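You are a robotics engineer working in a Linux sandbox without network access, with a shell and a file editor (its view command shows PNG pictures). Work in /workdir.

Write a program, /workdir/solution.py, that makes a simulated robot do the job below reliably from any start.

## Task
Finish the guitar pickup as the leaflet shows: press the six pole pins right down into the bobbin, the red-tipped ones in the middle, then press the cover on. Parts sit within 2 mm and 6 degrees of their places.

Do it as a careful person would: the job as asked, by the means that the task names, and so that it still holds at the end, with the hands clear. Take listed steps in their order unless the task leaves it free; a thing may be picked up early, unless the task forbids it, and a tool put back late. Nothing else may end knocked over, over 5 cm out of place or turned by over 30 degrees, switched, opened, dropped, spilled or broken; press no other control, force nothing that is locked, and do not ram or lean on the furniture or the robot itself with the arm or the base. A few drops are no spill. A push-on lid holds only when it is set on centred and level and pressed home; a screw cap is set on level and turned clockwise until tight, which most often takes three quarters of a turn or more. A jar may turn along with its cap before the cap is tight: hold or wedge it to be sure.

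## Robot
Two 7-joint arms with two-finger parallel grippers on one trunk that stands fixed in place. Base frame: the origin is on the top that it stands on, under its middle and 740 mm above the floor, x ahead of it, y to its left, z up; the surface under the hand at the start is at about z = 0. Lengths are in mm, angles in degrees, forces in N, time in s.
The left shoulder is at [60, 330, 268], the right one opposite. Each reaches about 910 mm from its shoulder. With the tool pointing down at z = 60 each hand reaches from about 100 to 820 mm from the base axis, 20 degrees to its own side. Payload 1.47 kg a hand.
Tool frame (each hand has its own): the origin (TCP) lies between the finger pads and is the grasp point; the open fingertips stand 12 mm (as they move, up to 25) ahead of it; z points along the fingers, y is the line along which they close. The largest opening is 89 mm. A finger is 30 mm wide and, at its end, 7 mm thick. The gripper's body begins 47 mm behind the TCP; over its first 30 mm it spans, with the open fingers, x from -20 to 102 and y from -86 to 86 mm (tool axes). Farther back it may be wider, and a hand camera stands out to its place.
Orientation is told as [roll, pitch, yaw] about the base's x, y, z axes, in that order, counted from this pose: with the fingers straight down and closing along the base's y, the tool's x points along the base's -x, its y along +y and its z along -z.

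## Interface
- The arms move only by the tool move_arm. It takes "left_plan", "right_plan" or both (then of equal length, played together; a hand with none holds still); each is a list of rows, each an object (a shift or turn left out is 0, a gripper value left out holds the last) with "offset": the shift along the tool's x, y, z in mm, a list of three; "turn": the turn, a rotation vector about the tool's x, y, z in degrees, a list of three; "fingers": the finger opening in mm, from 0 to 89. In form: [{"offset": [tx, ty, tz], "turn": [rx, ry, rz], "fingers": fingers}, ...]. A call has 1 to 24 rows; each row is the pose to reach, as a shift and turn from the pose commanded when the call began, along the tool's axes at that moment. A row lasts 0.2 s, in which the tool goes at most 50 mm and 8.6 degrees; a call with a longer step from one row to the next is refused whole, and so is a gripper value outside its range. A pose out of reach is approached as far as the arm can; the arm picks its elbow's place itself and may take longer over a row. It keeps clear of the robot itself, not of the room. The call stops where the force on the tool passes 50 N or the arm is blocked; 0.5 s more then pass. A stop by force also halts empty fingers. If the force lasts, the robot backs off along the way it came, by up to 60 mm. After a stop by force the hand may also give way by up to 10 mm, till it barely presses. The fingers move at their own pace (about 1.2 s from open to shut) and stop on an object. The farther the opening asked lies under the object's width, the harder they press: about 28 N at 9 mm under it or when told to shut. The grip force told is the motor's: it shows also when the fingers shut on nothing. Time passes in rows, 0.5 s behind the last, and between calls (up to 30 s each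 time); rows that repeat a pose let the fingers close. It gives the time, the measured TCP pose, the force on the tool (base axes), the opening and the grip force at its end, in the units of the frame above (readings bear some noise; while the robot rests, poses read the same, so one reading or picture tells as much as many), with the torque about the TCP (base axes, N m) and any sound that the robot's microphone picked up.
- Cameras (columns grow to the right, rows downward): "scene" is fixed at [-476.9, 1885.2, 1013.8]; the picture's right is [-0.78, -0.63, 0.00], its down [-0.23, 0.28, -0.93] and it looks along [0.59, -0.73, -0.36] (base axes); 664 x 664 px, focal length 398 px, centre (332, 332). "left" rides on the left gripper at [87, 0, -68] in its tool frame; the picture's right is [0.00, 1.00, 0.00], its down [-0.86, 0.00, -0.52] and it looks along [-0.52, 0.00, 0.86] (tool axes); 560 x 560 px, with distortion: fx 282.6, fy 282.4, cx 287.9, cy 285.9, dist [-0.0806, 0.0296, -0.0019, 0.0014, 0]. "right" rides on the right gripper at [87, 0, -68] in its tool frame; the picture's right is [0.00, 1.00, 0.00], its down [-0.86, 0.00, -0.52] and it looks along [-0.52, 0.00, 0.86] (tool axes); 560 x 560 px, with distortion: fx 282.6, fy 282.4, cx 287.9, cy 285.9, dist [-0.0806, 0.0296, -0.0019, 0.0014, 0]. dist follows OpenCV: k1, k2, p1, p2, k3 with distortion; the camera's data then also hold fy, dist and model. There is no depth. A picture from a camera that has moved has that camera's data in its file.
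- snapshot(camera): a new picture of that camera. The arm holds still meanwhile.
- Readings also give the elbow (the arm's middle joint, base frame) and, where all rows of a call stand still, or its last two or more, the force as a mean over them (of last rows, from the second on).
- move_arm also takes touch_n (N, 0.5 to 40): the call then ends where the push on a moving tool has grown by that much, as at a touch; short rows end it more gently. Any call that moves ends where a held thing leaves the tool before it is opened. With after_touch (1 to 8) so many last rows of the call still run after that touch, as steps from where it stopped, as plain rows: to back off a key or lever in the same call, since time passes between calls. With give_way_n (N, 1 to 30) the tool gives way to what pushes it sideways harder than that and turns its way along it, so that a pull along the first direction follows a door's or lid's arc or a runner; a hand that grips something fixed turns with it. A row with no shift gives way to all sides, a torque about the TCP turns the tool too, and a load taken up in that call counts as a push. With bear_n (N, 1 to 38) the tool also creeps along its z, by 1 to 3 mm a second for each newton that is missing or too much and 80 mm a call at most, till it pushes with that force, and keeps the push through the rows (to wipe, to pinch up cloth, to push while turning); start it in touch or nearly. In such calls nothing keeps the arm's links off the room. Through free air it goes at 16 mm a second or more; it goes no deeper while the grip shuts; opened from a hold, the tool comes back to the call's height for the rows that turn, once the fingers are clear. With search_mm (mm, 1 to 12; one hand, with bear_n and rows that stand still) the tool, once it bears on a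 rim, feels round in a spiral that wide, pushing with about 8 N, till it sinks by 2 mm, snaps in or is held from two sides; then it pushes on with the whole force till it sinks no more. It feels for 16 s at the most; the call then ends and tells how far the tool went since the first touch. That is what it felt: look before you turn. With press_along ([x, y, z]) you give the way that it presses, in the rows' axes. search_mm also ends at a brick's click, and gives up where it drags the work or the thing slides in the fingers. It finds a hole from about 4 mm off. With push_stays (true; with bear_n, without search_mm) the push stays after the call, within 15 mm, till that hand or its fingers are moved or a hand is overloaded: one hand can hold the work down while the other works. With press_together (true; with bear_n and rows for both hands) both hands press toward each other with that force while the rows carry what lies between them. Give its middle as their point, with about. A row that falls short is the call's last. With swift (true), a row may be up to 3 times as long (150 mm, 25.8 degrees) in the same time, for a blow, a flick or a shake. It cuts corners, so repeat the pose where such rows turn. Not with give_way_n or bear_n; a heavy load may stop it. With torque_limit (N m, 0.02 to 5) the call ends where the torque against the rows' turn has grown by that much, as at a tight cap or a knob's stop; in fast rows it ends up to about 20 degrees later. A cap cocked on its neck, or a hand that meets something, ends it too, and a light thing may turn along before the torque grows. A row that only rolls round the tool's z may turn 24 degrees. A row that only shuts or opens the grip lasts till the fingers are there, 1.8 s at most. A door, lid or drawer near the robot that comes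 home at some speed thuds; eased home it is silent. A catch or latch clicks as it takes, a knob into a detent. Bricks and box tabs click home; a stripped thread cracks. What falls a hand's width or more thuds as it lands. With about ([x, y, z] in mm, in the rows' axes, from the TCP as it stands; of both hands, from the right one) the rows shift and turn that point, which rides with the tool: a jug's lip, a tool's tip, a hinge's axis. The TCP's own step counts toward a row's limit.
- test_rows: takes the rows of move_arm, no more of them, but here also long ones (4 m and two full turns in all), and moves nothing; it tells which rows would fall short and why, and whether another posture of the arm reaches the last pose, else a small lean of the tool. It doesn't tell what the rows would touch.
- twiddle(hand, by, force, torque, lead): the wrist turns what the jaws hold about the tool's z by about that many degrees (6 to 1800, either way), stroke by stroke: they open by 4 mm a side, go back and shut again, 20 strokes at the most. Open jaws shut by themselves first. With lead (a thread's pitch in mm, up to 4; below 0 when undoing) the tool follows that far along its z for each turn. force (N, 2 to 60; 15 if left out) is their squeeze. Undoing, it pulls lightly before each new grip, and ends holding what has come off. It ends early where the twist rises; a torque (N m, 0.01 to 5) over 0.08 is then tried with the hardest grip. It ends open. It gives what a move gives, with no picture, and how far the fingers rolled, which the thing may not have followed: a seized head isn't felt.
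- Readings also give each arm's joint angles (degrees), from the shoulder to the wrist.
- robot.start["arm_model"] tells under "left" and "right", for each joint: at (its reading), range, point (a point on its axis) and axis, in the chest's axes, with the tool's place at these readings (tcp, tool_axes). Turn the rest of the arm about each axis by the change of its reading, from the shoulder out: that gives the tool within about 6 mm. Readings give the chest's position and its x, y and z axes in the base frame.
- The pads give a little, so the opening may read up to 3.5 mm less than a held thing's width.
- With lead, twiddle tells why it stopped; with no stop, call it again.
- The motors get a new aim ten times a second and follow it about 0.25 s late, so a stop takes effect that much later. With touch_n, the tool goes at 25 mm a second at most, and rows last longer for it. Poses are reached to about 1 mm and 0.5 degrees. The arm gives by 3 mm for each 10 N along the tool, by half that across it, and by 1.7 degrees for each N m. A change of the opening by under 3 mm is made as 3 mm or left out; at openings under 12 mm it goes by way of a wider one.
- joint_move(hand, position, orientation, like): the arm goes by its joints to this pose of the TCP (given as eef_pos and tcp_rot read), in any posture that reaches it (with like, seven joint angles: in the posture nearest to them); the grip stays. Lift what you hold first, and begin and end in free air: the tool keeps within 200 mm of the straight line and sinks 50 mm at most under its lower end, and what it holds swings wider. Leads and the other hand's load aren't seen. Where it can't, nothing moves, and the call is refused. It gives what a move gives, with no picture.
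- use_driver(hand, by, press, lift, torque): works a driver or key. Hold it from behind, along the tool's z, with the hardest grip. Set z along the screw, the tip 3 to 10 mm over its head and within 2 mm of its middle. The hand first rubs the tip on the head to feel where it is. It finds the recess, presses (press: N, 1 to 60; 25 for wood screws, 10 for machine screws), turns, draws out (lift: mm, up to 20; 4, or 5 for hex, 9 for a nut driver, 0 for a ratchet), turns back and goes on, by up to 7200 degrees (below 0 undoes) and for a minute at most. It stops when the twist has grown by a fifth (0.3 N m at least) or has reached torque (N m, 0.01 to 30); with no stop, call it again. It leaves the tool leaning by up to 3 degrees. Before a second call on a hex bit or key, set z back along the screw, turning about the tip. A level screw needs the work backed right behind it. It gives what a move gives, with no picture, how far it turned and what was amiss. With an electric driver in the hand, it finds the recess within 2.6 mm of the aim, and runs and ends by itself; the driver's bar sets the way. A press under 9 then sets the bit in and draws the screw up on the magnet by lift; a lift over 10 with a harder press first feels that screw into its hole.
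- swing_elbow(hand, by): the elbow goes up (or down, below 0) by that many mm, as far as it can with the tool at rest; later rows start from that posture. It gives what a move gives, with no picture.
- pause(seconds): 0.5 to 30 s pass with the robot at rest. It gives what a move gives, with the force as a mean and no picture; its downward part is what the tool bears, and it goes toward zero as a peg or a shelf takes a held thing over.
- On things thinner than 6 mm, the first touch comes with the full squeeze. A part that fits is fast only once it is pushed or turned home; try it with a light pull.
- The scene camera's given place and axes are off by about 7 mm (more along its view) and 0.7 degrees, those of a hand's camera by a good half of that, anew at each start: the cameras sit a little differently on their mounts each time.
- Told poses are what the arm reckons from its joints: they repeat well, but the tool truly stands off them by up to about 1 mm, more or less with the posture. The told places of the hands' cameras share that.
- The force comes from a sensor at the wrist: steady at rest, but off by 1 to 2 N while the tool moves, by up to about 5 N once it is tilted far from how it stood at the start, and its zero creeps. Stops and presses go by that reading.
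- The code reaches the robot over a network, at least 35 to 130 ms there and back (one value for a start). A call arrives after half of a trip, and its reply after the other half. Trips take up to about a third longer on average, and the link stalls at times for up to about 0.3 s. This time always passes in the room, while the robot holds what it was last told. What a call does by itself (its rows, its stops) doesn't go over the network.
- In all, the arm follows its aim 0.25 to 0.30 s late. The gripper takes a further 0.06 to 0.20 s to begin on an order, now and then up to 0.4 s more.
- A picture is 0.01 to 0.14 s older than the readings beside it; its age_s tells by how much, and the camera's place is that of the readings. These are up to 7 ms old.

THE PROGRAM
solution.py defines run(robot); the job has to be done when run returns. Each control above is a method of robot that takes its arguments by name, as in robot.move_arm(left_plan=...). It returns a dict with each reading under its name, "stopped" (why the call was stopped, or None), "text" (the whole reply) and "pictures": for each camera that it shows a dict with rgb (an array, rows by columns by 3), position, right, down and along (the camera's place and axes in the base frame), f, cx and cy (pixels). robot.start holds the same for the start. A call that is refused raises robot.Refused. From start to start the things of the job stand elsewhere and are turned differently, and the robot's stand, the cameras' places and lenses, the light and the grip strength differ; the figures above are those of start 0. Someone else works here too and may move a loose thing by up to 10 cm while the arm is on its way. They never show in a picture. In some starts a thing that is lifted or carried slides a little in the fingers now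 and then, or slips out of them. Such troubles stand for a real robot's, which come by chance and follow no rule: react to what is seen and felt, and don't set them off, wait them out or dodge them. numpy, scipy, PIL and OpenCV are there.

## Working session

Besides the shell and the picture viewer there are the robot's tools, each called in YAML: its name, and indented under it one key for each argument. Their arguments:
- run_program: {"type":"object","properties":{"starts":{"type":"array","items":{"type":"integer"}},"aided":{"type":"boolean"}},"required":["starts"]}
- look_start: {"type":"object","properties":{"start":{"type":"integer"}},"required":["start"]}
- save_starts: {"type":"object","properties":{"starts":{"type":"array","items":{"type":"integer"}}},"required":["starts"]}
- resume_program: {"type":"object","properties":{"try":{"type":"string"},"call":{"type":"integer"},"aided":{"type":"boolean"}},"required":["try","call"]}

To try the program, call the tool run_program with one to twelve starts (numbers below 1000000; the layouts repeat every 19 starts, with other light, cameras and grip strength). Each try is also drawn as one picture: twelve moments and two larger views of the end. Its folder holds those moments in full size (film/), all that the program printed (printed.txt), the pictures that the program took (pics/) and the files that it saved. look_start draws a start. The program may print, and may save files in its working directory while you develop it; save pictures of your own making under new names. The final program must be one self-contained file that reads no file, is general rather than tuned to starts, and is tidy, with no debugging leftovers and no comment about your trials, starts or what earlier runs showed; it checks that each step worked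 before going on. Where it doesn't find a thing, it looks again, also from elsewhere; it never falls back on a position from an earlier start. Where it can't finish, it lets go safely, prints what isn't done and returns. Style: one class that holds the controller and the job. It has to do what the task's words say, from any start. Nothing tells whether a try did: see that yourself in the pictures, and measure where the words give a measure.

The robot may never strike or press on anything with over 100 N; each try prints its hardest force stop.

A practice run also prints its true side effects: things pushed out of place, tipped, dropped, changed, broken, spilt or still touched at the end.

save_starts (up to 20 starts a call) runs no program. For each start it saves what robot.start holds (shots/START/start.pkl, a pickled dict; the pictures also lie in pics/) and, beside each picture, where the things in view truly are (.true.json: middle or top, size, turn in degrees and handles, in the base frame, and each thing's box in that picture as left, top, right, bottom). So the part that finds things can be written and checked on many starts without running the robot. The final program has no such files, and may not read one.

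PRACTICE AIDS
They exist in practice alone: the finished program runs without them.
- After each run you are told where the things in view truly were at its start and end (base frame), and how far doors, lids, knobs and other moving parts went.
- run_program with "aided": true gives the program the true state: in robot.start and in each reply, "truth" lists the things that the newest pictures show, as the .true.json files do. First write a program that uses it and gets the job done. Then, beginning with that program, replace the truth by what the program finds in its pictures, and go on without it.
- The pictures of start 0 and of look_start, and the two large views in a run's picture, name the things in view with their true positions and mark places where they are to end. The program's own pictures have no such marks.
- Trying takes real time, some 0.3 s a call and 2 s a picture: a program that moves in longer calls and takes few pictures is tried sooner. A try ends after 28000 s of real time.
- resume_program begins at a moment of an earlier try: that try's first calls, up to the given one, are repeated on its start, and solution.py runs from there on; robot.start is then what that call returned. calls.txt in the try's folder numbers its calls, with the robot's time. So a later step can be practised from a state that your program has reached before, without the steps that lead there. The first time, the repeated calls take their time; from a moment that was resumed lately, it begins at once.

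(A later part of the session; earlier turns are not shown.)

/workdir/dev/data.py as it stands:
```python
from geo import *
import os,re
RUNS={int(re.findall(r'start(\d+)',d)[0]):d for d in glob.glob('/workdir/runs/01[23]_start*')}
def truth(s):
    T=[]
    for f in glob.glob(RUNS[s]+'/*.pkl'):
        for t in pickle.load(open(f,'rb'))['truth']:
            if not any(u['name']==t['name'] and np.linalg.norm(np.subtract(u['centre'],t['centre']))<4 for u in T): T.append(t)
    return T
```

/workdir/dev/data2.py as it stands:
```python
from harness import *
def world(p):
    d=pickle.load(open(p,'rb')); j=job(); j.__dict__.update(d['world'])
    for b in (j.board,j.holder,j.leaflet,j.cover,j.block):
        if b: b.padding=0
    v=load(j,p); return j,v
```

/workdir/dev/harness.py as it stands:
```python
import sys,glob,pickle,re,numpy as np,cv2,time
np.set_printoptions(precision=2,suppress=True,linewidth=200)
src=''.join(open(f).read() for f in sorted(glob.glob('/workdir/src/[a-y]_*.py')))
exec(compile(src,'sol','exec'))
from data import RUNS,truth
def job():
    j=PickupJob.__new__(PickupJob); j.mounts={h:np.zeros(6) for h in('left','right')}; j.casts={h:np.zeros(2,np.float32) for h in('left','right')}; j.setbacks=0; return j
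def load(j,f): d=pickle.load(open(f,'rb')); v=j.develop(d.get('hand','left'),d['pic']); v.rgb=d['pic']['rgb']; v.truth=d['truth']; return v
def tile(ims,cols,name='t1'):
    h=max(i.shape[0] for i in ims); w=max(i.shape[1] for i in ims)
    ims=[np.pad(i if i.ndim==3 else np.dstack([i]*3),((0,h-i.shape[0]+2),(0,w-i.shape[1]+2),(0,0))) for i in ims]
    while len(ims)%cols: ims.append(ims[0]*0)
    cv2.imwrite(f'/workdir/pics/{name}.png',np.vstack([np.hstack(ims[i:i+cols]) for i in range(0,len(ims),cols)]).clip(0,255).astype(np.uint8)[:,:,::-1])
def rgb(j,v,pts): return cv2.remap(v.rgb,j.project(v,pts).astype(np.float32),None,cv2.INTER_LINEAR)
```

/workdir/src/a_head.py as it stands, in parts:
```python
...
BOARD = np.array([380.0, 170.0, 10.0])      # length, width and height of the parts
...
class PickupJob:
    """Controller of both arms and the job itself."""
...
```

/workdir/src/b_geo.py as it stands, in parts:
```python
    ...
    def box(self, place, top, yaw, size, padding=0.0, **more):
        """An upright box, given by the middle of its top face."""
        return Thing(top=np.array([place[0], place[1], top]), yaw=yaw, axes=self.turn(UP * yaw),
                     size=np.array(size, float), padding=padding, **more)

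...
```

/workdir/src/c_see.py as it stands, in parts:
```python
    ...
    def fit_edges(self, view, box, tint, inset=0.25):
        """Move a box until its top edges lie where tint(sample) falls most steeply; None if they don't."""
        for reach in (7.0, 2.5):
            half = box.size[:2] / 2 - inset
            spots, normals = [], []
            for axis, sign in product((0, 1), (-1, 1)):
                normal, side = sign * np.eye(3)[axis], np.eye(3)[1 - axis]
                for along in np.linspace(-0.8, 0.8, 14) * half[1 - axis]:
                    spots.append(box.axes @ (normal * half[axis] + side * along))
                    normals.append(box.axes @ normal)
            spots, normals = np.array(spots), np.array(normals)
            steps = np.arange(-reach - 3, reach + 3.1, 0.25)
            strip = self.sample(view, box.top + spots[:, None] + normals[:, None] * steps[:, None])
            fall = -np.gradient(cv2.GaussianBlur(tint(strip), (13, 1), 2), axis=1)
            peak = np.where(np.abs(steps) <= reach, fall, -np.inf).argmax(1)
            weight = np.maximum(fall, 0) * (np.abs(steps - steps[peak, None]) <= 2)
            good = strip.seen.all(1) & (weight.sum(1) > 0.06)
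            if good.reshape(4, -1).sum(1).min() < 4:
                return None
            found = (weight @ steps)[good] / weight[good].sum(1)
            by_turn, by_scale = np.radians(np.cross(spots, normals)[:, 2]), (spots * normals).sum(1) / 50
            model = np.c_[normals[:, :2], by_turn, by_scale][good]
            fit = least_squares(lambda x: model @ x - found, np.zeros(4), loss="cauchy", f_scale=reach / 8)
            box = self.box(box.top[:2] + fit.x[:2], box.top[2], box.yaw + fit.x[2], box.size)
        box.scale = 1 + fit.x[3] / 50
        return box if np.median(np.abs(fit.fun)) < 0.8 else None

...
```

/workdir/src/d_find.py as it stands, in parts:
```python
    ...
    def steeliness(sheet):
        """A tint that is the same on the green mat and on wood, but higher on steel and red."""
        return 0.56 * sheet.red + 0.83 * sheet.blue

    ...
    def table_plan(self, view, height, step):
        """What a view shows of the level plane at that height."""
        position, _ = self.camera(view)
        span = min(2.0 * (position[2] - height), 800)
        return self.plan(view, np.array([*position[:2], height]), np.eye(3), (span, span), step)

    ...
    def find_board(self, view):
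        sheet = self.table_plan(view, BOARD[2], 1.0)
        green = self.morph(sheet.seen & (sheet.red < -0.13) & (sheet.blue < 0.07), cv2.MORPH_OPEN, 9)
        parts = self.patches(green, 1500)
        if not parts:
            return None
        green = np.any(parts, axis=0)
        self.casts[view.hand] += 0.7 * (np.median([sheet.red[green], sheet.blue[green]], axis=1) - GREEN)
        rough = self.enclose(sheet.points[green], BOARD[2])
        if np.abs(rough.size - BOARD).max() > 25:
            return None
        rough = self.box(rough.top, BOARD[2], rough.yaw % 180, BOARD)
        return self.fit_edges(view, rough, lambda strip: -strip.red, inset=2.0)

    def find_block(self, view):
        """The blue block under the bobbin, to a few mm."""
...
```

run_program:
  starts: [322,321,320,327,326,331,332,333,334,335,336,337]
  aided: true

```text
start 322: the program ran to its end; ended at 1399 s after 756 calls; force stops 0; side effects: none; picture: runs/041_start322/film.png
truly, at the start (base frame, mm): clamped pickup bobbin middle [256.0, -210.0, 29.0], turned -110.0 degrees; red-tipped pole pin middle [338.0, -134.0, 13.0], turned -110.0 degrees; plain pole pin middle [272.0, -11.0, 3.0], turned 69.0 degrees; plain pole pin middle [301.0, -80.0, 13.0], turned 121.0 degrees; cream pickup cover middle [249.0, -407.0, 14.0], turned -146.0 degrees; pickup leaflet middle [520.0, -311.0, 133.0], turned -96.0 degrees; pickup board middle [253.0, -207.0, 9.0], turned -91.0 degrees
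truly, at the end (base frame, mm): clamped pickup bobbin middle [256.0, -210.0, 29.0], turned -110.0 degrees; plain pole pin middle [251.0, -225.0, 41.0], turned -109.0 degrees; plain pole pin middle [262.0, -196.0, 41.0], turned -111.0 degrees; red-tipped pole pin middle [255.0, -215.0, 42.0], turned -110.0 degrees; red-tipped pole pin middle [258.0, -205.0, 42.0], turned -134.0 degrees; plain pole pin middle [265.0, -186.0, 41.0], turned 18.0 degrees; plain pole pin middle [247.0, -235.0, 41.0], turned -130.0 degrees; cream pickup cover middle [256.0, -210.0, 41.0], turned 70.0 degrees; pickup board middle [253.0, -207.0, 9.0], turned -91.0 degrees; pickup leaflet middle [520.0, -311.0, 133.0], turned -96.0 degrees
Looking again: there is no room to take the plain pin.
Looking again: there is no room to take the plain pin.
Looking again: there is no room to take the plain pin.
Looking again: there is no room to take the plain pin.
Looking again: there is no room to take the plain pin.

start 321: the program ran to its end; ended at 1015 s after 541 calls; force stops 0; side effects: none; picture: runs/041_start321/film.png
truly, at the start (base frame, mm): clamped pickup bobbin middle [253.0, -16.0, 29.0], turned -86.0 degrees; plain pole pin middle [234.0, 182.0, 3.0], turned -137.0 degrees; plain pole pin middle [230.0, 89.0, 22.0], turned -86.0 degrees; red-tipped pole pin middle [227.0, 155.0, 13.0], turned -123.0 degrees; red-tipped pole pin middle [315.0, 25.0, 13.0], turned 171.0 degrees; plain pole pin middle [310.0, 171.0, 13.0], turned -160.0 degrees; plain pole pin middle [260.0, 115.0, 22.0], turned -86.0 degrees; cream pickup cover middle [201.0, -128.0, 17.0], turned -6.0 degrees; pickup leaflet middle [547.0, 47.0, 133.0], turned -89.0 degrees; pickup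 board middle [263.0, -16.0, 9.0], turned -86.0 degrees
truly, at the end (base frame, mm): clamped pickup bobbin middle [253.0, -16.0, 29.0], turned -86.0 degrees; plain pole pin middle [251.0, 10.0, 41.0], turned 116.0 degrees; plain pole pin middle [254.0, -32.0, 41.0], turned -87.0 degrees; red-tipped pole pin middle [253.0, -22.0, 42.0], turned 80.0 degrees; red-tipped pole pin middle [252.0, -11.0, 42.0], turned 48.0 degrees; plain pole pin middle [254.0, -42.0, 41.0], turned -115.0 degrees; plain pole pin middle [252.0, -1.0, 41.0], turned 93.0 degrees; cream pickup cover middle [253.0, -16.0, 41.0], turned 94.0 degrees; pickup board middle [263.0, -16.0, 9.0], turned -86.0 degrees; pickup leaflet middle [547.0, 47.0, 133.0], turned -89.0 degrees
Looking again: there is no room to take the red pin.
Looking again: the plain pin left the fingers.

start 320: the program ran to its end; ended at 894 s after 507 calls; force stops 0; side effects: none; picture: runs/041_start320/film.png
truly, at the start (base frame, mm): clamped pickup bobbin middle [245.0, -60.0, 29.0], turned -90.0 degrees; plain pole pin middle [229.0, 94.0, 22.0], turned -90.0 degrees; plain pole pin middle [206.0, 27.0, 13.0], turned -30.0 degrees; red-tipped pole pin middle [229.0, 70.0, 23.0], turned -90.0 degrees; red-tipped pole pin middle [256.0, 22.0, 13.0], turned -144.0 degrees; plain pole pin middle [250.0, 139.0, 3.0], turned 94.0 degrees; plain pole pin middle [261.0, 70.0, 22.0], turned -90.0 degrees; cream pickup cover middle [314.0, -207.0, 17.0], turned 70.0 degrees; pickup leaflet middle [508.0, -65.0, 133.0], turned -101.0 degrees; pickup board middle [255.0, -60.0, 9.0], turned -90.0 degrees
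truly, at the end (base frame, mm): clamped pickup bobbin middle [245.0, -78.0, 29.0], turned -90.0 degrees; plain pole pin middle [245.0, -62.0, 41.0], turned -90.0 degrees; plain pole pin middle [246.0, -104.0, 41.0], turned -118.0 degrees; red-tipped pole pin middle [245.0, -72.0, 42.0], turned -90.0 degrees; red-tipped pole pin middle [245.0, -83.0, 42.0], turned -85.0 degrees; plain pole pin middle [245.0, -52.0, 41.0], turned 96.0 degrees; plain pole pin middle [245.0, -93.0, 41.0], turned -91.0 degrees; cream pickup cover middle [245.0, -78.0, 41.0], turned 91.0 degrees; pickup board middle [255.0, -60.0, 9.0], turned -90.0 degrees; pickup leaflet middle [508.0, -65.0, 133.0], turned -101.0 degrees

start 327: the program ran to its end; ended at 175 s after 145 calls; force stops 0; side effects: none; picture: runs/041_start327/film.png
truly, at the start (base frame, mm): clamped pickup bobbin middle [245.0, -10.0, 29.0], turned -90.0 degrees; plain pole pin middle [186.0, 169.0, 13.0], turned -95.0 degrees; plain pole pin middle [221.0, 73.0, 13.0], turned -119.0 degrees; red-tipped pole pin middle [209.0, 161.0, 13.0], turned 74.0 degrees; red-tipped pole pin middle [261.0, 96.0, 23.0], turned -90.0 degrees; plain pole pin middle [303.0, 191.0, 3.0], turned -158.0 degrees; plain pole pin middle [300.0, 102.0, 13.0], turned -124.0 degrees; cream pickup cover middle [210.0, -121.0, 17.0], turned 7.0 degrees; pickup leaflet middle [517.0, -84.0, 133.0], turned -76.0 degrees; pickup board middle [255.0, -10.0, 9.0], turned -90.0 degrees
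truly, at the end (base frame, mm): clamped pickup bobbin middle [245.0, -10.0, 29.0], turned -90.0 degrees; plain pole pin middle [186.0, 169.0, 13.0], turned -95.0 degrees; plain pole pin middle [221.0, 73.0, 13.0], turned -119.0 degrees; red-tipped pole pin middle [209.0, 161.0, 13.0], turned 74.0 degrees; red-tipped pole pin middle [261.0, 96.0, 23.0], turned -90.0 degrees; plain pole pin middle [303.0, 191.0, 3.0], turned -158.0 degrees; plain pole pin middle [300.0, 102.0, 13.0], turned -124.0 degrees; cream pickup cover middle [210.0, -121.0, 17.0], turned 7.0 degrees; pickup board middle [255.0, -10.0, 9.0], turned -90.0 degrees; pickup leaflet middle [517.0, -84.0, 133.0], turned -76.0 degrees
Looking again: the board and the bobbin are not to be seen.
Looking again: the board and the bobbin are not to be seen.
Looking again: the board and the bobbin are not to be seen.
Looking again: the board and the bobbin are not to be seen.
Looking again: the board and the bobbin are not to be seen.
Looking again: the board and the bobbin are not to be seen.
Looking again: the board and the bobbin are not to be seen.
Looking again: the board and the bobbin are not to be seen.
Looking again: the board and the bobbin are not to be seen.
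Looking again: the board and the bobbin are not to be seen.
Looking again: the board and the bobbin are not to be seen.
Looking again: the board and the bobbin are not to be seen.
Not done: 6 pins and the cover are not pressed home.

start 326: the program ran to its end; ended at 1215 s after 636 calls; force stops 0; side effects: none; picture: runs/041_start326/film.png
truly, at the start (base frame, mm): clamped pickup bobbin middle [243.0, -65.0, 29.0], turned -95.0 degrees; plain pole pin middle [239.0, 90.0, 22.0], turned -95.0 degrees; plain pole pin middle [235.0, 42.0, 22.0], turned -95.0 degrees; red-tipped pole pin middle [237.0, 66.0, 23.0], turned -95.0 degrees; red-tipped pole pin middle [276.0, 22.0, 13.0], turned -107.0 degrees; plain pole pin middle [336.0, 51.0, 13.0], turned 176.0 degrees; plain pole pin middle [313.0, 44.0, 13.0], turned 138.0 degrees; cream pickup cover middle [183.0, -182.0, 17.0], turned -123.0 degrees; pickup leaflet middle [517.0, -200.0, 133.0], turned -99.0 degrees; pickup board middle [253.0, -65.0, 9.0], turned -95.0 degrees
truly, at the end (base frame, mm): clamped pickup bobbin middle [242.0, -83.0, 29.0], turned -94.0 degrees; plain pole pin middle [241.0, -98.0, 41.0], turned 176.0 degrees; plain pole pin middle [243.0, -67.0, 41.0], turned -95.0 degrees; red-tipped pole pin middle [242.0, -88.0, 42.0], turned -94.0 degrees; red-tipped pole pin middle [242.0, -78.0, 42.0], turned 159.0 degrees; plain pole pin middle [244.0, -57.0, 41.0], turned -47.0 degrees; plain pole pin middle [240.0, -109.0, 41.0], turned 157.0 degrees; cream pickup cover middle [242.0, -83.0, 41.0], turned -94.0 degrees; pickup board middle [253.0, -66.0, 9.0], turned -95.0 degrees; pickup leaflet middle [517.0, -200.0, 133.0], turned -99.0 degrees
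Looking again: the red pin left the fingers.
Looking again: the fingers didn't get the red pin.

start 331: the program ran to its end; ended at 1093 s after 643 calls; force stops 0; side effects: none; picture: runs/041_start331/film.png
truly, at the start (base frame, mm): clamped pickup bobbin middle [245.0, -160.0, 29.0], turned -90.0 degrees; red-tipped pole pin middle [272.0, -77.0, 13.0], turned 9.0 degrees; plain pole pin middle [275.0, 14.0, 13.0], turned 35.0 degrees; cream pickup cover middle [287.0, -273.0, 17.0], turned 59.0 degrees; pickup leaflet middle [523.0, -212.0, 133.0], turned -73.0 degrees; pickup board middle [255.0, -160.0, 9.0], turned -90.0 degrees
truly, at the end (base frame, mm): clamped pickup bobbin middle [246.0, -179.0, 29.0], turned -90.0 degrees; plain pole pin middle [246.0, -153.0, 41.0], turned -111.0 degrees; plain pole pin middle [246.0, -194.0, 41.0], turned -90.0 degrees; red-tipped pole pin middle [246.0, -174.0, 42.0], turned -85.0 degrees; red-tipped pole pin middle [246.0, -184.0, 42.0], turned -115.0 degrees; plain pole pin middle [246.0, -205.0, 41.0], turned -58.0 degrees; plain pole pin middle [246.0, -163.0, 41.0], turned -91.0 degrees; cream pickup cover middle [246.0, -179.0, 41.0], turned 90.0 degrees; pickup board middle [255.0, -160.0, 9.0], turned -90.0 degrees; pickup leaflet middle [523.0, -212.0, 133.0], turned -73.0 degrees
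Looking again: the fingers didn't get the plain pin.

start 332: the program ran to its end; ended at 889 s after 547 calls; force stops 0; side effects: none; picture: runs/041_start332/film.png
truly, at the start (base frame, mm): clamped pickup bobbin middle [223.0, -67.0, 29.0], turned -144.0 degrees; plain pole pin middle [228.0, 63.0, 22.0], turned -92.0 degrees; red-tipped pole pin middle [228.0, 87.0, 23.0], turned -92.0 degrees; red-tipped pole pin middle [260.0, 62.0, 23.0], turned -92.0 degrees; plain pole pin middle [335.0, 96.0, 13.0], turned 118.0 degrees; plain pole pin middle [286.0, 75.0, 13.0], turned -137.0 degrees; cream pickup cover middle [163.0, -217.0, 17.0], turned -49.0 degrees; pickup leaflet middle [528.0, -64.0, 133.0], turned -87.0 degrees; pickup board middle [250.0, -44.0, 9.0], turned -92.0 degrees
truly, at the end (base frame, mm): clamped pickup bobbin middle [224.0, -68.0, 29.0], turned -144.0 degrees; plain pole pin middle [203.0, -83.0, 41.0], turned -103.0 degrees; plain pole pin middle [211.0, -77.0, 41.0], turned -123.0 degrees; red-tipped pole pin middle [228.0, -64.0, 42.0], turned -145.0 degrees; red-tipped pole pin middle [219.0, -71.0, 42.0], turned -142.0 degrees; plain pole pin middle [245.0, -52.0, 41.0], turned -163.0 degrees; plain pole pin middle [236.0, -58.0, 41.0], turned -156.0 degrees; cream pickup cover middle [224.0, -68.0, 41.0], turned -144.0 degrees; pickup board middle [250.0, -44.0, 9.0], turned -92.0 degrees; pickup leaflet middle [528.0, -64.0, 133.0], turned -87.0 degrees

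start 333: the program ran to its end; ended at 712 s after 478 calls; force stops 0; side effects: none; picture: runs/041_start333/film.png
truly, at the start (base frame, mm): clamped pickup bobbin middle [207.0, -19.0, 29.0], turned -167.0 degrees; red-tipped pole pin middle [206.0, 57.0, 23.0], turned -89.0 degrees; plain pole pin middle [243.0, 98.0, 13.0], turned 73.0 degrees; plain pole pin middle [206.0, 81.0, 22.0], turned -89.0 degrees; cream pickup cover middle [173.0, -226.0, 17.0], turned -56.0 degrees; pickup leaflet middle [481.0, -57.0, 133.0], turned -81.0 degrees; pickup board middle [202.0, -49.0, 9.0], turned -89.0 degrees
truly, at the end (base frame, mm): clamped pickup bobbin middle [208.0, -19.0, 29.0], turned -167.0 degrees; plain pole pin middle [192.0, -23.0, 41.0], turned 82.0 degrees; plain pole pin middle [182.0, -25.0, 41.0], turned 32.0 degrees; red-tipped pole pin middle [213.0, -18.0, 42.0], turned -77.0 degrees; red-tipped pole pin middle [202.0, -20.0, 42.0], turned -166.0 degrees; plain pole pin middle [233.0, -13.0, 41.0], turned 60.0 degrees; plain pole pin middle [223.0, -16.0, 41.0], turned -167.0 degrees; cream pickup cover middle [208.0, -19.0, 41.0], turned -167.0 degrees; pickup board middle [202.0, -49.0, 9.0], turned -89.0 degrees; pickup leaflet middle [481.0, -57.0, 133.0], turned -81.0 degrees
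Looking again: the plain pin left the fingers.

start 334: the program ran to its end; ended at 771 s after 435 calls; force stops 0; side effects: none; picture: runs/041_start334/film.png
truly, at the start (base frame, mm): clamped pickup bobbin middle [249.0, -39.0, 29.0], turned -88.0 degrees; plain pole pin middle [229.0, 114.0, 22.0], turned -88.0 degrees; plain pole pin middle [230.0, 66.0, 22.0], turned -88.0 degrees; red-tipped pole pin middle [229.0, 90.0, 23.0], turned -88.0 degrees; red-tipped pole pin middle [258.0, 41.0, 13.0], turned -108.0 degrees; plain pole pin middle [263.0, 146.0, 13.0], turned -177.0 degrees; plain pole pin middle [261.0, 91.0, 22.0], turned -88.0 degrees; cream pickup cover middle [204.0, -208.0, 17.0], turned 11.0 degrees; pickup leaflet middle [530.0, 58.0, 133.0], turned -88.0 degrees; pickup board middle [259.0, -39.0, 9.0], turned -88.0 degrees
truly, at the end (base frame, mm): clamped pickup bobbin middle [250.0, -58.0, 29.0], turned -88.0 degrees; plain pole pin middle [250.0, -42.0, 41.0], turned 1.0 degrees; plain pole pin middle [250.0, -32.0, 41.0], turned 92.0 degrees; red-tipped pole pin middle [250.0, -53.0, 42.0], turned -89.0 degrees; red-tipped pole pin middle [250.0, -63.0, 42.0], turned -111.0 degrees; plain pole pin middle [251.0, -84.0, 41.0], turned -103.0 degrees; plain pole pin middle [251.0, -74.0, 41.0], turned -87.0 degrees; cream pickup cover middle [250.0, -58.0, 41.0], turned 92.0 degrees; pickup board middle [259.0, -39.0, 9.0], turned -88.0 degrees; pickup leaflet middle [530.0, 58.0, 133.0], turned -88.0 degrees

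start 335: the program ran to its end; ended at 538 s after 336 calls; force stops 0; side effects: none; picture: runs/041_start335/film.png
truly, at the start (base frame, mm): clamped pickup bobbin middle [245.0, -110.0, 29.0], turned -90.0 degrees; plain pole pin middle [229.0, 44.0, 22.0], turned -90.0 degrees; plain pole pin middle [229.0, -4.0, 22.0], turned -90.0 degrees; red-tipped pole pin middle [229.0, 20.0, 23.0], turned -90.0 degrees; red-tipped pole pin middle [330.0, -86.0, 13.0], turned -126.0 degrees; plain pole pin middle [261.0, 44.0, 22.0], turned -90.0 degrees; plain pole pin middle [261.0, 20.0, 22.0], turned -90.0 degrees; cream pickup cover middle [298.0, -279.0, 17.0], turned -10.0 degrees; pickup leaflet middle [513.0, -98.0, 133.0], turned -75.0 degrees; pickup board middle [255.0, -110.0, 9.0], turned -90.0 degrees
truly, at the end (base frame, mm): clamped pickup bobbin middle [245.0, -110.0, 29.0], turned -90.0 degrees; plain pole pin middle [245.0, -94.0, 41.0], turned -90.0 degrees; plain pole pin middle [245.0, -136.0, 41.0], turned -90.0 degrees; red-tipped pole pin middle [245.0, -105.0, 42.0], turned -89.0 degrees; red-tipped pole pin middle [245.0, -115.0, 42.0], turned -89.0 degrees; plain pole pin middle [245.0, -126.0, 41.0], turned -86.0 degrees; plain pole pin middle [245.0, -84.0, 41.0], turned -91.0 degrees; cream pickup cover middle [245.0, -110.0, 41.0], turned -90.0 degrees; pickup board middle [255.0, -110.0, 9.0], turned -90.0 degrees; pickup leaflet middle [513.0, -98.0, 133.0], turned -75.0 degrees

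start 336: the program ran to its end; ended at 826 s after 507 calls; force stops 0; side effects: none; picture: runs/041_start336/film.png
truly, at the start (base frame, mm): clamped pickup bobbin middle [274.0, -226.0, 29.0], turned -87.0 degrees; plain pole pin middle [217.0, 19.0, 13.0], turned 4.0 degrees; plain pole pin middle [229.0, -54.0, 22.0], turned -90.0 degrees; red-tipped pole pin middle [229.0, -30.0, 23.0], turned -90.0 degrees; red-tipped pole pin middle [271.0, -107.0, 13.0], turned -42.0 degrees; plain pole pin middle [356.0, 6.0, 3.0], turned 50.0 degrees; plain pole pin middle [261.0, -30.0, 22.0], turned -90.0 degrees; cream pickup cover middle [312.0, -338.0, 17.0], turned -18.0 degrees; pickup leaflet middle [517.0, -42.0, 133.0], turned -102.0 degrees; pickup board middle [255.0, -160.0, 9.0], turned -90.0 degrees
truly, at the end (base frame, mm): clamped pickup bobbin middle [274.0, -226.0, 29.0], turned -87.0 degrees; plain pole pin middle [275.0, -252.0, 41.0], turned -98.0 degrees; plain pole pin middle [275.0, -242.0, 41.0], turned -88.0 degrees; red-tipped pole pin middle [274.0, -221.0, 42.0], turned -88.0 degrees; red-tipped pole pin middle [274.0, -231.0, 42.0], turned -106.0 degrees; plain pole pin middle [273.0, -200.0, 41.0], turned 44.0 degrees; plain pole pin middle [273.0, -211.0, 41.0], turned -88.0 degrees; cream pickup cover middle [274.0, -226.0, 41.0], turned -87.0 degrees; pickup board middle [255.0, -160.0, 9.0], turned -90.0 degrees; pickup leaflet middle [517.0, -42.0, 133.0], turned -102.0 degrees
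Looking again: the fingers didn't get the plain pin.

start 337: the program ran to its end; ended at 792 s after 465 calls; force stops 0; side effects: none; picture: runs/041_start337/film.png
truly, at the start (base frame, mm): clamped pickup bobbin middle [225.0, -74.0, 29.0], turned 12.0 degrees; plain pole pin middle [229.0, 144.0, 22.0], turned -90.0 degrees; plain pole pin middle [229.0, 96.0, 22.0], turned -90.0 degrees; red-tipped pole pin middle [311.0, 67.0, 13.0], turned -78.0 degrees; plain pole pin middle [259.0, 201.0, 3.0], turned 159.0 degrees; plain pole pin middle [261.0, 120.0, 22.0], turned -90.0 degrees; cream pickup cover middle [234.0, -174.0, 17.0], turned 116.0 degrees; pickup leaflet middle [521.0, 40.0, 133.0], turned -103.0 degrees; pickup board middle [255.0, -10.0, 9.0], turned -90.0 degrees
truly, at the end (base frame, mm): clamped pickup bobbin middle [225.0, -74.0, 29.0], turned 12.0 degrees; plain pole pin middle [210.0, -77.0, 41.0], turned 102.0 degrees; plain pole pin middle [200.0, -79.0, 41.0], turned -169.0 degrees; red-tipped pole pin middle [230.0, -73.0, 42.0], turned 132.0 degrees; red-tipped pole pin middle [220.0, -75.0, 42.0], turned 174.0 degrees; plain pole pin middle [251.0, -69.0, 41.0], turned 6.0 degrees; plain pole pin middle [241.0, -71.0, 41.0], turned -169.0 degrees; cream pickup cover middle [225.0, -74.0, 41.0], turned 12.0 degrees; pickup board middle [255.0, -10.0, 9.0], turned -90.0 degrees; pickup leaflet middle [521.0, 40.0, 133.0], turned -103.0 degrees
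```

```bash
cd /workdir/dev; export OMP_NUM_THREADS=1 OPENBLAS_NUM_THREADS=1; cat > c48.py <<'E'
from data2 import *
ims=[]
for n in (1,2,3,4,5,6):
    j,v=world('/workdir/runs/041_start327/p%03d.pkl'%n)
    c0=j.casts['left'].copy(); b=j.find_board(v); j.board=b or j.board; k=j.board and j.find_block(v)
    print(n,c0,j.casts['left'],b and (b.top,b.yaw),k and k.top)
    if n in(1,3):
        s=j.table_plan(v,10,1.0); ims+=[cv2.resize(v.rgb,(400,400)),cv2.resize((s.red*400+160).clip(0,255)*s.seen,(400,400)),cv2.resize((j.steeliness(s)*500+180).clip(0,255)*s.seen,(400,400))]
tile(ims,3)
E
python3 c48.py
```

```text
1 [0. 0.] [ 0.04 -0.05] None None
2 [ 0.04 -0.05] [ 0.05 -0.07] None None
3 [ 0.05 -0.07] [ 0.06 -0.07] None None
4 [ 0.06 -0.07] [ 0.06 -0.07] None None
5 [ 0.06 -0.07] [ 0.06 -0.07] None None
6 [ 0.06 -0.07] [ 0.06 -0.07] None None
```

View /workdir/pics/t1.png

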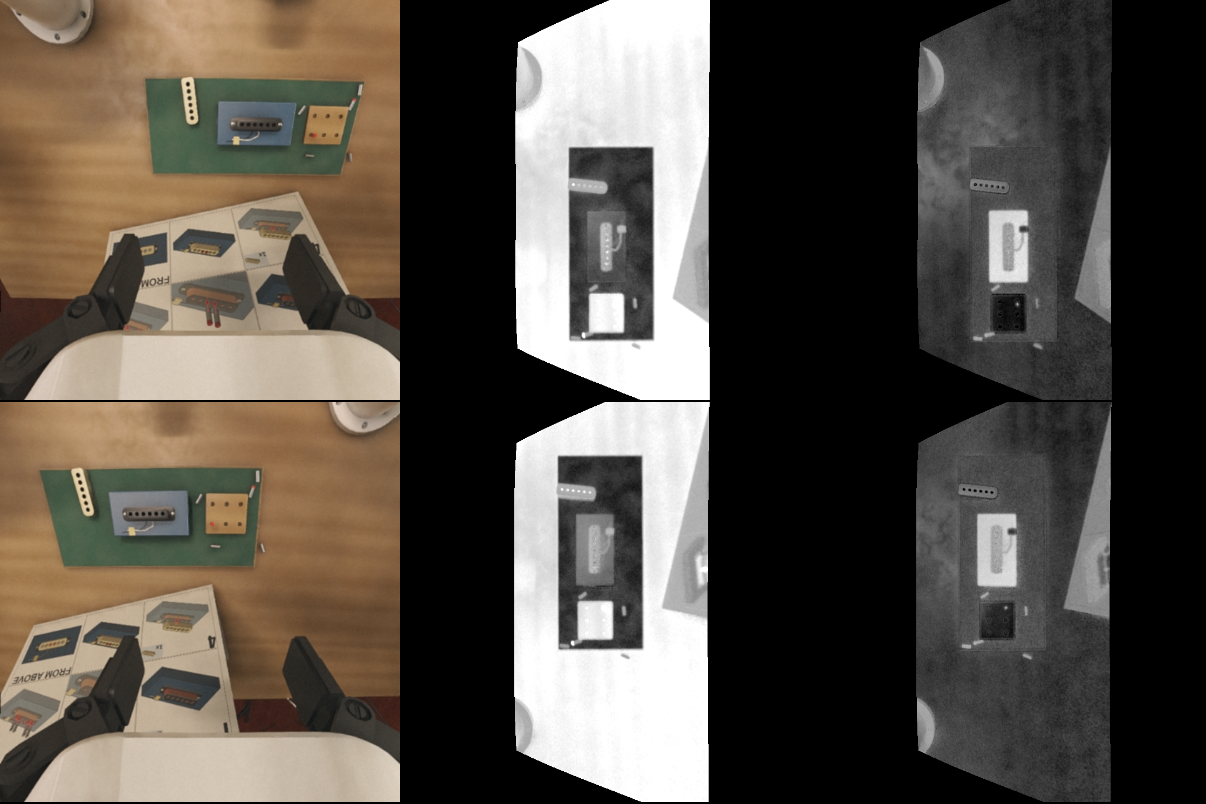

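```bash
cd /workdir/dev; export OMP_NUM_THREADS=1 OPENBLAS_NUM_THREADS=1; cat > c49.py <<'E'
import harness,re
from data2 import *
from multiprocessing import Pool
cv2.setNumThreads(1)
code=src.replace("        box.scale = 1 + fit.x[3] / 50\n","        box.scale = 1 + fit.x[3] / 50; self.med=np.median(np.abs(fit.fun)); self.fb=box\n").replace("        if np.abs(rough.size - BOARD).max() > 25:","        self.rs=rough.size\n        if np.abs(rough.size - BOARD).max() > 25:")
G={}; exec(code,G); PickupJob.fit_edges=G['PickupJob'].fit_edges; PickupJob.find_board=G['PickupJob'].find_board
def one(p):
    j,v=world(p); j.med=j.rs=j.fb=None; b=j.find_board(v); t=[t for t in v.truth or [] if 'board' in t['name']]
    return p[14:],b is not None,j.rs,j.med and round(j.med,2),j.fb and round(j.fb.scale,3),(j.fb.top-t[0]['centre'])[:2] if j.fb and t else None
for n in (1,2,3,4,5): print(*one('/workdir/runs/041_start327/p%03d.pkl'%n))
R=Pool(2).map(one,sorted(glob.glob('/workdir/runs/0[234]*/p001.pkl')))
print(np.sort([r[3] or 9 for r in R]))
for r in R:
    if not r[1] or r[3]>0.6: print(*r)
E
python3 c49.py
```

```text
041_start327/p001.pkl False [354. 154.  10.] None None None
041_start327/p002.pkl False [303. 154.  10.] None None None
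041_start327/p003.pkl False [356. 154.  10.] None None None
041_start327/p004.pkl False [357. 155.  10.] None None None
041_start327/p005.pkl False [355. 154.  10.] None None Nonemultiprocessing.pool.RemoteTraceback: 
"""
Traceback (most recent call last):
  File "/workdir/dev/c49.py", line 8, in one
    j,v=world(p); j.med=j.rs=j.fb=None; b=j.find_board(v); t=[t for t in v.truth or [] if 'board' in t['name']]
        ~~~~~^^^
  File "/workdir/dev/data2.py", line 3, in world
    d=pickle.load(open(p,'rb')); j=job(); j.__dict__.update(d['world'])
                                                            ~^^^^^^^^^
KeyError: 'world'
"""

The above exception was the direct cause of the following exception:

Traceback (most recent call last):
  File "/workdir/dev/c49.py", line 11, in <module>
    R=Pool(2).map(one,sorted(glob.glob('/workdir/runs/0[234]*/p001.pkl')))
KeyError: 'world'
```

```bash
cd /workdir/dev; export OMP_NUM_THREADS=1 OPENBLAS_NUM_THREADS=1; sed -i "s#glob.glob('/workdir/runs/0\[234\]\*/p001.pkl')#glob.glob('/workdir/runs/0[34]*/p001.pkl')+glob.glob('/workdir/runs/02[4-9]*/p001.pkl')#; s#^for r in R:#print(np.sort([r[2][0] for r in R]).round()); print(np.sort([r[4] or 9 for r in R]).round(2))\nfor r in R:#" c49.py; python3 c49.py | tail -22; grep -h END ../runs/0[34]*/trace.txt | sed -e 's/array//g' -e 's/  */ /g' | cut -c1-130 | awk '{$1="";print}' | head -50; python3 - <<'E'
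import pickle,glob
for r in ('041_start327','041_start326','036_start137'):
    d=pickle.load(open('/workdir/runs/%s/p001.pkl'%r,'rb')); print({k:v for k,v in d['pic'].items() if k!='rgb'}); print([(t['name'],t.get('size')) for t in d['truth']][-2:])
E
```

```text
041_start327/p001.pkl False [354. 154.  10.] None None None
041_start327/p002.pkl False [303. 154.  10.] None None None
041_start327/p003.pkl False [356. 154.  10.] None None None
041_start327/p004.pkl False [357. 155.  10.] None None None
041_start327/p005.pkl False [355. 154.  10.] None None None
 END {'left': ([ 4. , -0.6, 5.1, -0.3, 0.3, -0.1]), 'right': ([0., 0., 0., 0., 0., 0.])} cpu 132.024150753
 END {'left': ([-0.9, 1.4, -4.7, 0.4, -0.1, 0.5]), 'right': ([-0.4, 0.6, -3.5, -0.1, -0.2, 0.5])} cpu 127.386538187
 END {'left': ([ 2.6, 2.9, -2.4, -0.1, 0.3, 0. ]), 'right': ([0., 0., 0., 0., 0., 0.])} cpu 64.602161626
 END {'left': ([-1.6, 0.5, 3.6, 0. , 0.1, 0.2]), 'right': ([0., 0., 0., 0., 0., 0.])} cpu 698.3011894150001
 END {'left': ([-3. , -0.7, 3.3, 0.1, 0.3, 0.1]), 'right': ([ 3.9, 2.2, -6.7, 0.3, 0.1, -0.1])} cpu 46.407530143
 END {'left': ([ 1.7, -0.6, 2.8, 0.1, 0.2, -0.2]), 'right': ([0., 0., 0., 0., 0., 0.])} cpu 27.405762808000002
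 END {'left': ([ 3.5, -1.1, 1.2, 0. , -0.2, 0. ]), 'right': ([-1.9, 4.8, -4.1, 0.2, 0.5, 0.2])} cpu 93.436607584
 END {'left': ([ 1.6, 0.5, 6. , -0. , -0. , -0.3]), 'right': ([ 1.9, 0.6, -2.2, 0. , 0.1, 0.3])} cpu 138.728344996
 END {'left': ([-1.2, -2.8, 2.6, 0.2, 0.2, -0.3]), 'right': ([-1.4, -0.2, -3.4, 0.1, 0.3, 0.2])} cpu 279.130015857
 END {'left': ([-2.3, -2.5, -9.5, -0.4, -0.4, -0.1]), 'right': ([-1.1, 2.4, 5.2, -0. , 0.3, 0.4])} cpu 511.047823283
 END {'left': ([ 1.6, -1.2, 2.5, 0.1, 0. , 0.1]), 'right': ([0., 0., 0., 0., 0., 0.])} cpu 26.175457745
 END {'left': ([ 1.9, -0.3, 8.2, 0.1, -0.2, 0.2]), 'right': ([-0.2, -3.2, -5.3, 0. , 0.1, 0.3])} cpu 41.88510933
 END {'left': ([-0.4, 1.3, 4.7, -0.2, -0.1, -0. ]), 'right': ([-0.5, -0.9, 5.3, -0.3, 0.4, 0.1])} cpu 78.675556701
 END {'left': ([-6.1, 5.2, -6.3, -0.7, -0.2, -0.3]), 'right': ([ 0.9, 0.3, -0.7, 0.1, -0. , 0.2])} cpu 195.383677419
 END {'left': ([ 0.1, -3.3, -3.2, -0.2, -0.2, 0. ]), 'right': ([-3.3, 0.5, -4.9, -0.2, 0.2, 0.1])} cpu 38.513540551
 END {'left': ([ 1.2, -4.4, 7.7, -0.3, -0.2, -0.4]), 'right': ([0., 0., 0., 0., 0., 0.])} cpu 29.140346143
 END {'left': ([-3.9, 6.7, 6.2, 0.3, 0. , 0.4]), 'right': ([ 2.6, -0.7, -5.8, -0.3, 0. , -0.1])} cpu 103.45820829
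 END {'left': ([ 0.1, -3.3, 9.9, 0.1, 0.7, 0.1]), 'right': ([ 3. , 2.5, -1.8, -0.5, 0.3, 0.7])} cpu 265.67372303499997
 END {'left': ([ 0.9, 2.7, 2.2, 0. , 0. , -0.1]), 'right': ([0., 0., 0., 0., 0., 0.])} cpu 112.996809224
 END {'left': ([0.9, 1.2, 6. , 0. , 0.2, 0.6]), 'right': ([ 1.6, 0. , -1.8, -0.4, 0. , -0.4])} cpu 122.066617533
 END {'left': ([ 1.5, -3.2, 10.2, 0.1, 0.2, 0.3]), 'right': ([0., 0., 0., 0., 0., 0.])} cpu 271.73468900499995
 END {'left': ([ 5.5, -3.4, 2.1, -0.2, -0.2, 0. ]), 'right': ([0., 0., 0., 0., 0., 0.])} cpu 73.468963808
 END {'left': ([-0.6, -0. , 6. , -0.5, 0.2, -0.1]), 'right': ([ 1.1, 1.2, -11. , -0.2, 0.3, 0.3])} cpu 148.812654378
 END {'left': ([ 0.6, -4.2, -3.7, -0. , -0.2, 0.5]), 'right': ([ 0.5, -1.6, -5.1, 0. , 0.4, 0.4])} cpu 384.98633995
 END {'left': ([0.9, 1.4, 1.7, 0.3, 0.5, 0.2]), 'right': ([-2. , -1.2, 7.8, -0.9, 0.2, -0.1])} cpu 175.572328696
 END {'left': ([0., 0., 0., 0., 0., 0.]), 'right': ([0., 0., 0., 0., 0., 0.])} cpu 30.022719185
 END {'left': ([-1.7, -4.8, 2.4, 0.5, -0.1, -0. ]), 'right': ([-0.9, 2.3, -2.4, -0.4, 0.4, 0.3])} cpu 81.61321168399999
 END {'left': ([ 3.8, -2.7, 2.6, -0.2, 0.4, 0.6]), 'right': ([-2.4, -3.2, 0.3, -0.5, 0.1, -0.3])} cpu 42.978004285000004
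 END {'left': ([-1.1, -2.5, -4.9, -0.2, 0.5, 0. ]), 'right': ([0., 0., 0., 0., 0., 0.])} cpu 55.537757697
 END {'left': ([ 1.9, -0.4, -6.4, -0.6, -0. , -0. ]), 'right': ([0., 0., 0., 0., 0., 0.])} cpu 73.116123653
 END {'left': ([ 3.1, 2.9, 4. , -0.2, -0.2, -0.2]), 'right': ([0., 0., 0., 0., 0., 0.])} cpu 31.066209716
 END {'left': ([ 2.6, -2.8, 3.3, -0. , -0.1, 0. ]), 'right': ([ 5.9, 0.8, -6.7, 0.4, -0.1, 0.3])} cpu 48.482073158
 END {'left': ([ 4.8, 1. , -0.3, -0.3, -0.4, -0. ]), 'right': ([-3.8, -2.5, -4.3, -0.2, 0.2, 0.4])} cpu 45.741770018000004
{'position': array([239.7, -90.4, 379.6]), 'right': array([-0.0014,  1.    ,  0.0019]), 'down': array([9.188e-01, 5.000e-04, 3.947e-01]), 'along': array([ 0.3947,  0.0022, -0.9188]), 'f': 282.6, 'cx': 287.9, 'cy': 285.9, 'fy': 282.4, 'dist': array([-0.0806,  0.0296, -0.0019,  0.0014,  0.    ]), 'model': 'radial', 'age_s': 0.101}
[('pickup leaflet', [420.0, 193.0, 265.0]), ('pickup board', [380.0, 170.0, 18.0])]
{'position': array([239.3, -90.9, 380.1]), 'right': array([0.0042, 1.    , 0.003 ]), 'down': array([ 0.9196, -0.005 ,  0.393 ]), 'along': array([ 0.393 ,  0.0012, -0.9196]), 'f': 282.6, 'cx': 287.9, 'cy': 285.9, 'fy': 282.4, 'dist': array([-0.0806,  0.0296, -0.0019,  0.0014,  0.    ]), 'model': 'radial', 'age_s': 0.084}
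[('pickup board', [380.0, 170.0, 18.0]), ('pickup leaflet', [420.0, 193.0, 265.0])]
{'position': array([240.1, -90.7, 379.8]), 'right': array([-4.6e-03,  1.0e+00, -6.0e-04]), 'down': array([0.92  , 0.0044, 0.3919]), 'along': array([ 0.3919,  0.0013, -0.92  ]), 'f': 282.6, 'cx': 287.9, 'cy': 285.9, 'fy': 282.4, 'dist': array([-0.0806,  0.0296, -0.0019,  0.0014,  0.    ]), 'model': 'radial', 'age_s': 0.036}
[('pickup leaflet', [420.0, 193.0, 265.0]), ('pickup board', [380.0, 170.0, 18.0])]multiprocessing.pool.RemoteTraceback: 
"""
Traceback (most recent call last):
  File "/workdir/dev/c49.py", line 8, in one
    j,v=world(p); j.med=j.rs=j.fb=None; b=j.find_board(v); t=[t for t in v.truth or [] if 'board' in t['name']]
        ~~~~~^^^
  File "/workdir/dev/data2.py", line 3, in world
    d=pickle.load(open(p,'rb')); j=job(); j.__dict__.update(d['world'])
                                                            ~^^^^^^^^^
KeyError: 'world'
"""

The above exception was the direct cause of the following exception:

Traceback (most recent call last):
  File "/workdir/dev/c49.py", line 11, in <module>
    R=Pool(2).map(one,sorted(glob.glob('/workdir/runs/0[34]*/p001.pkl')+glob.glob('/workdir/runs/02[4-9]*/p001.pkl')))
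KeyError: 'world'
```

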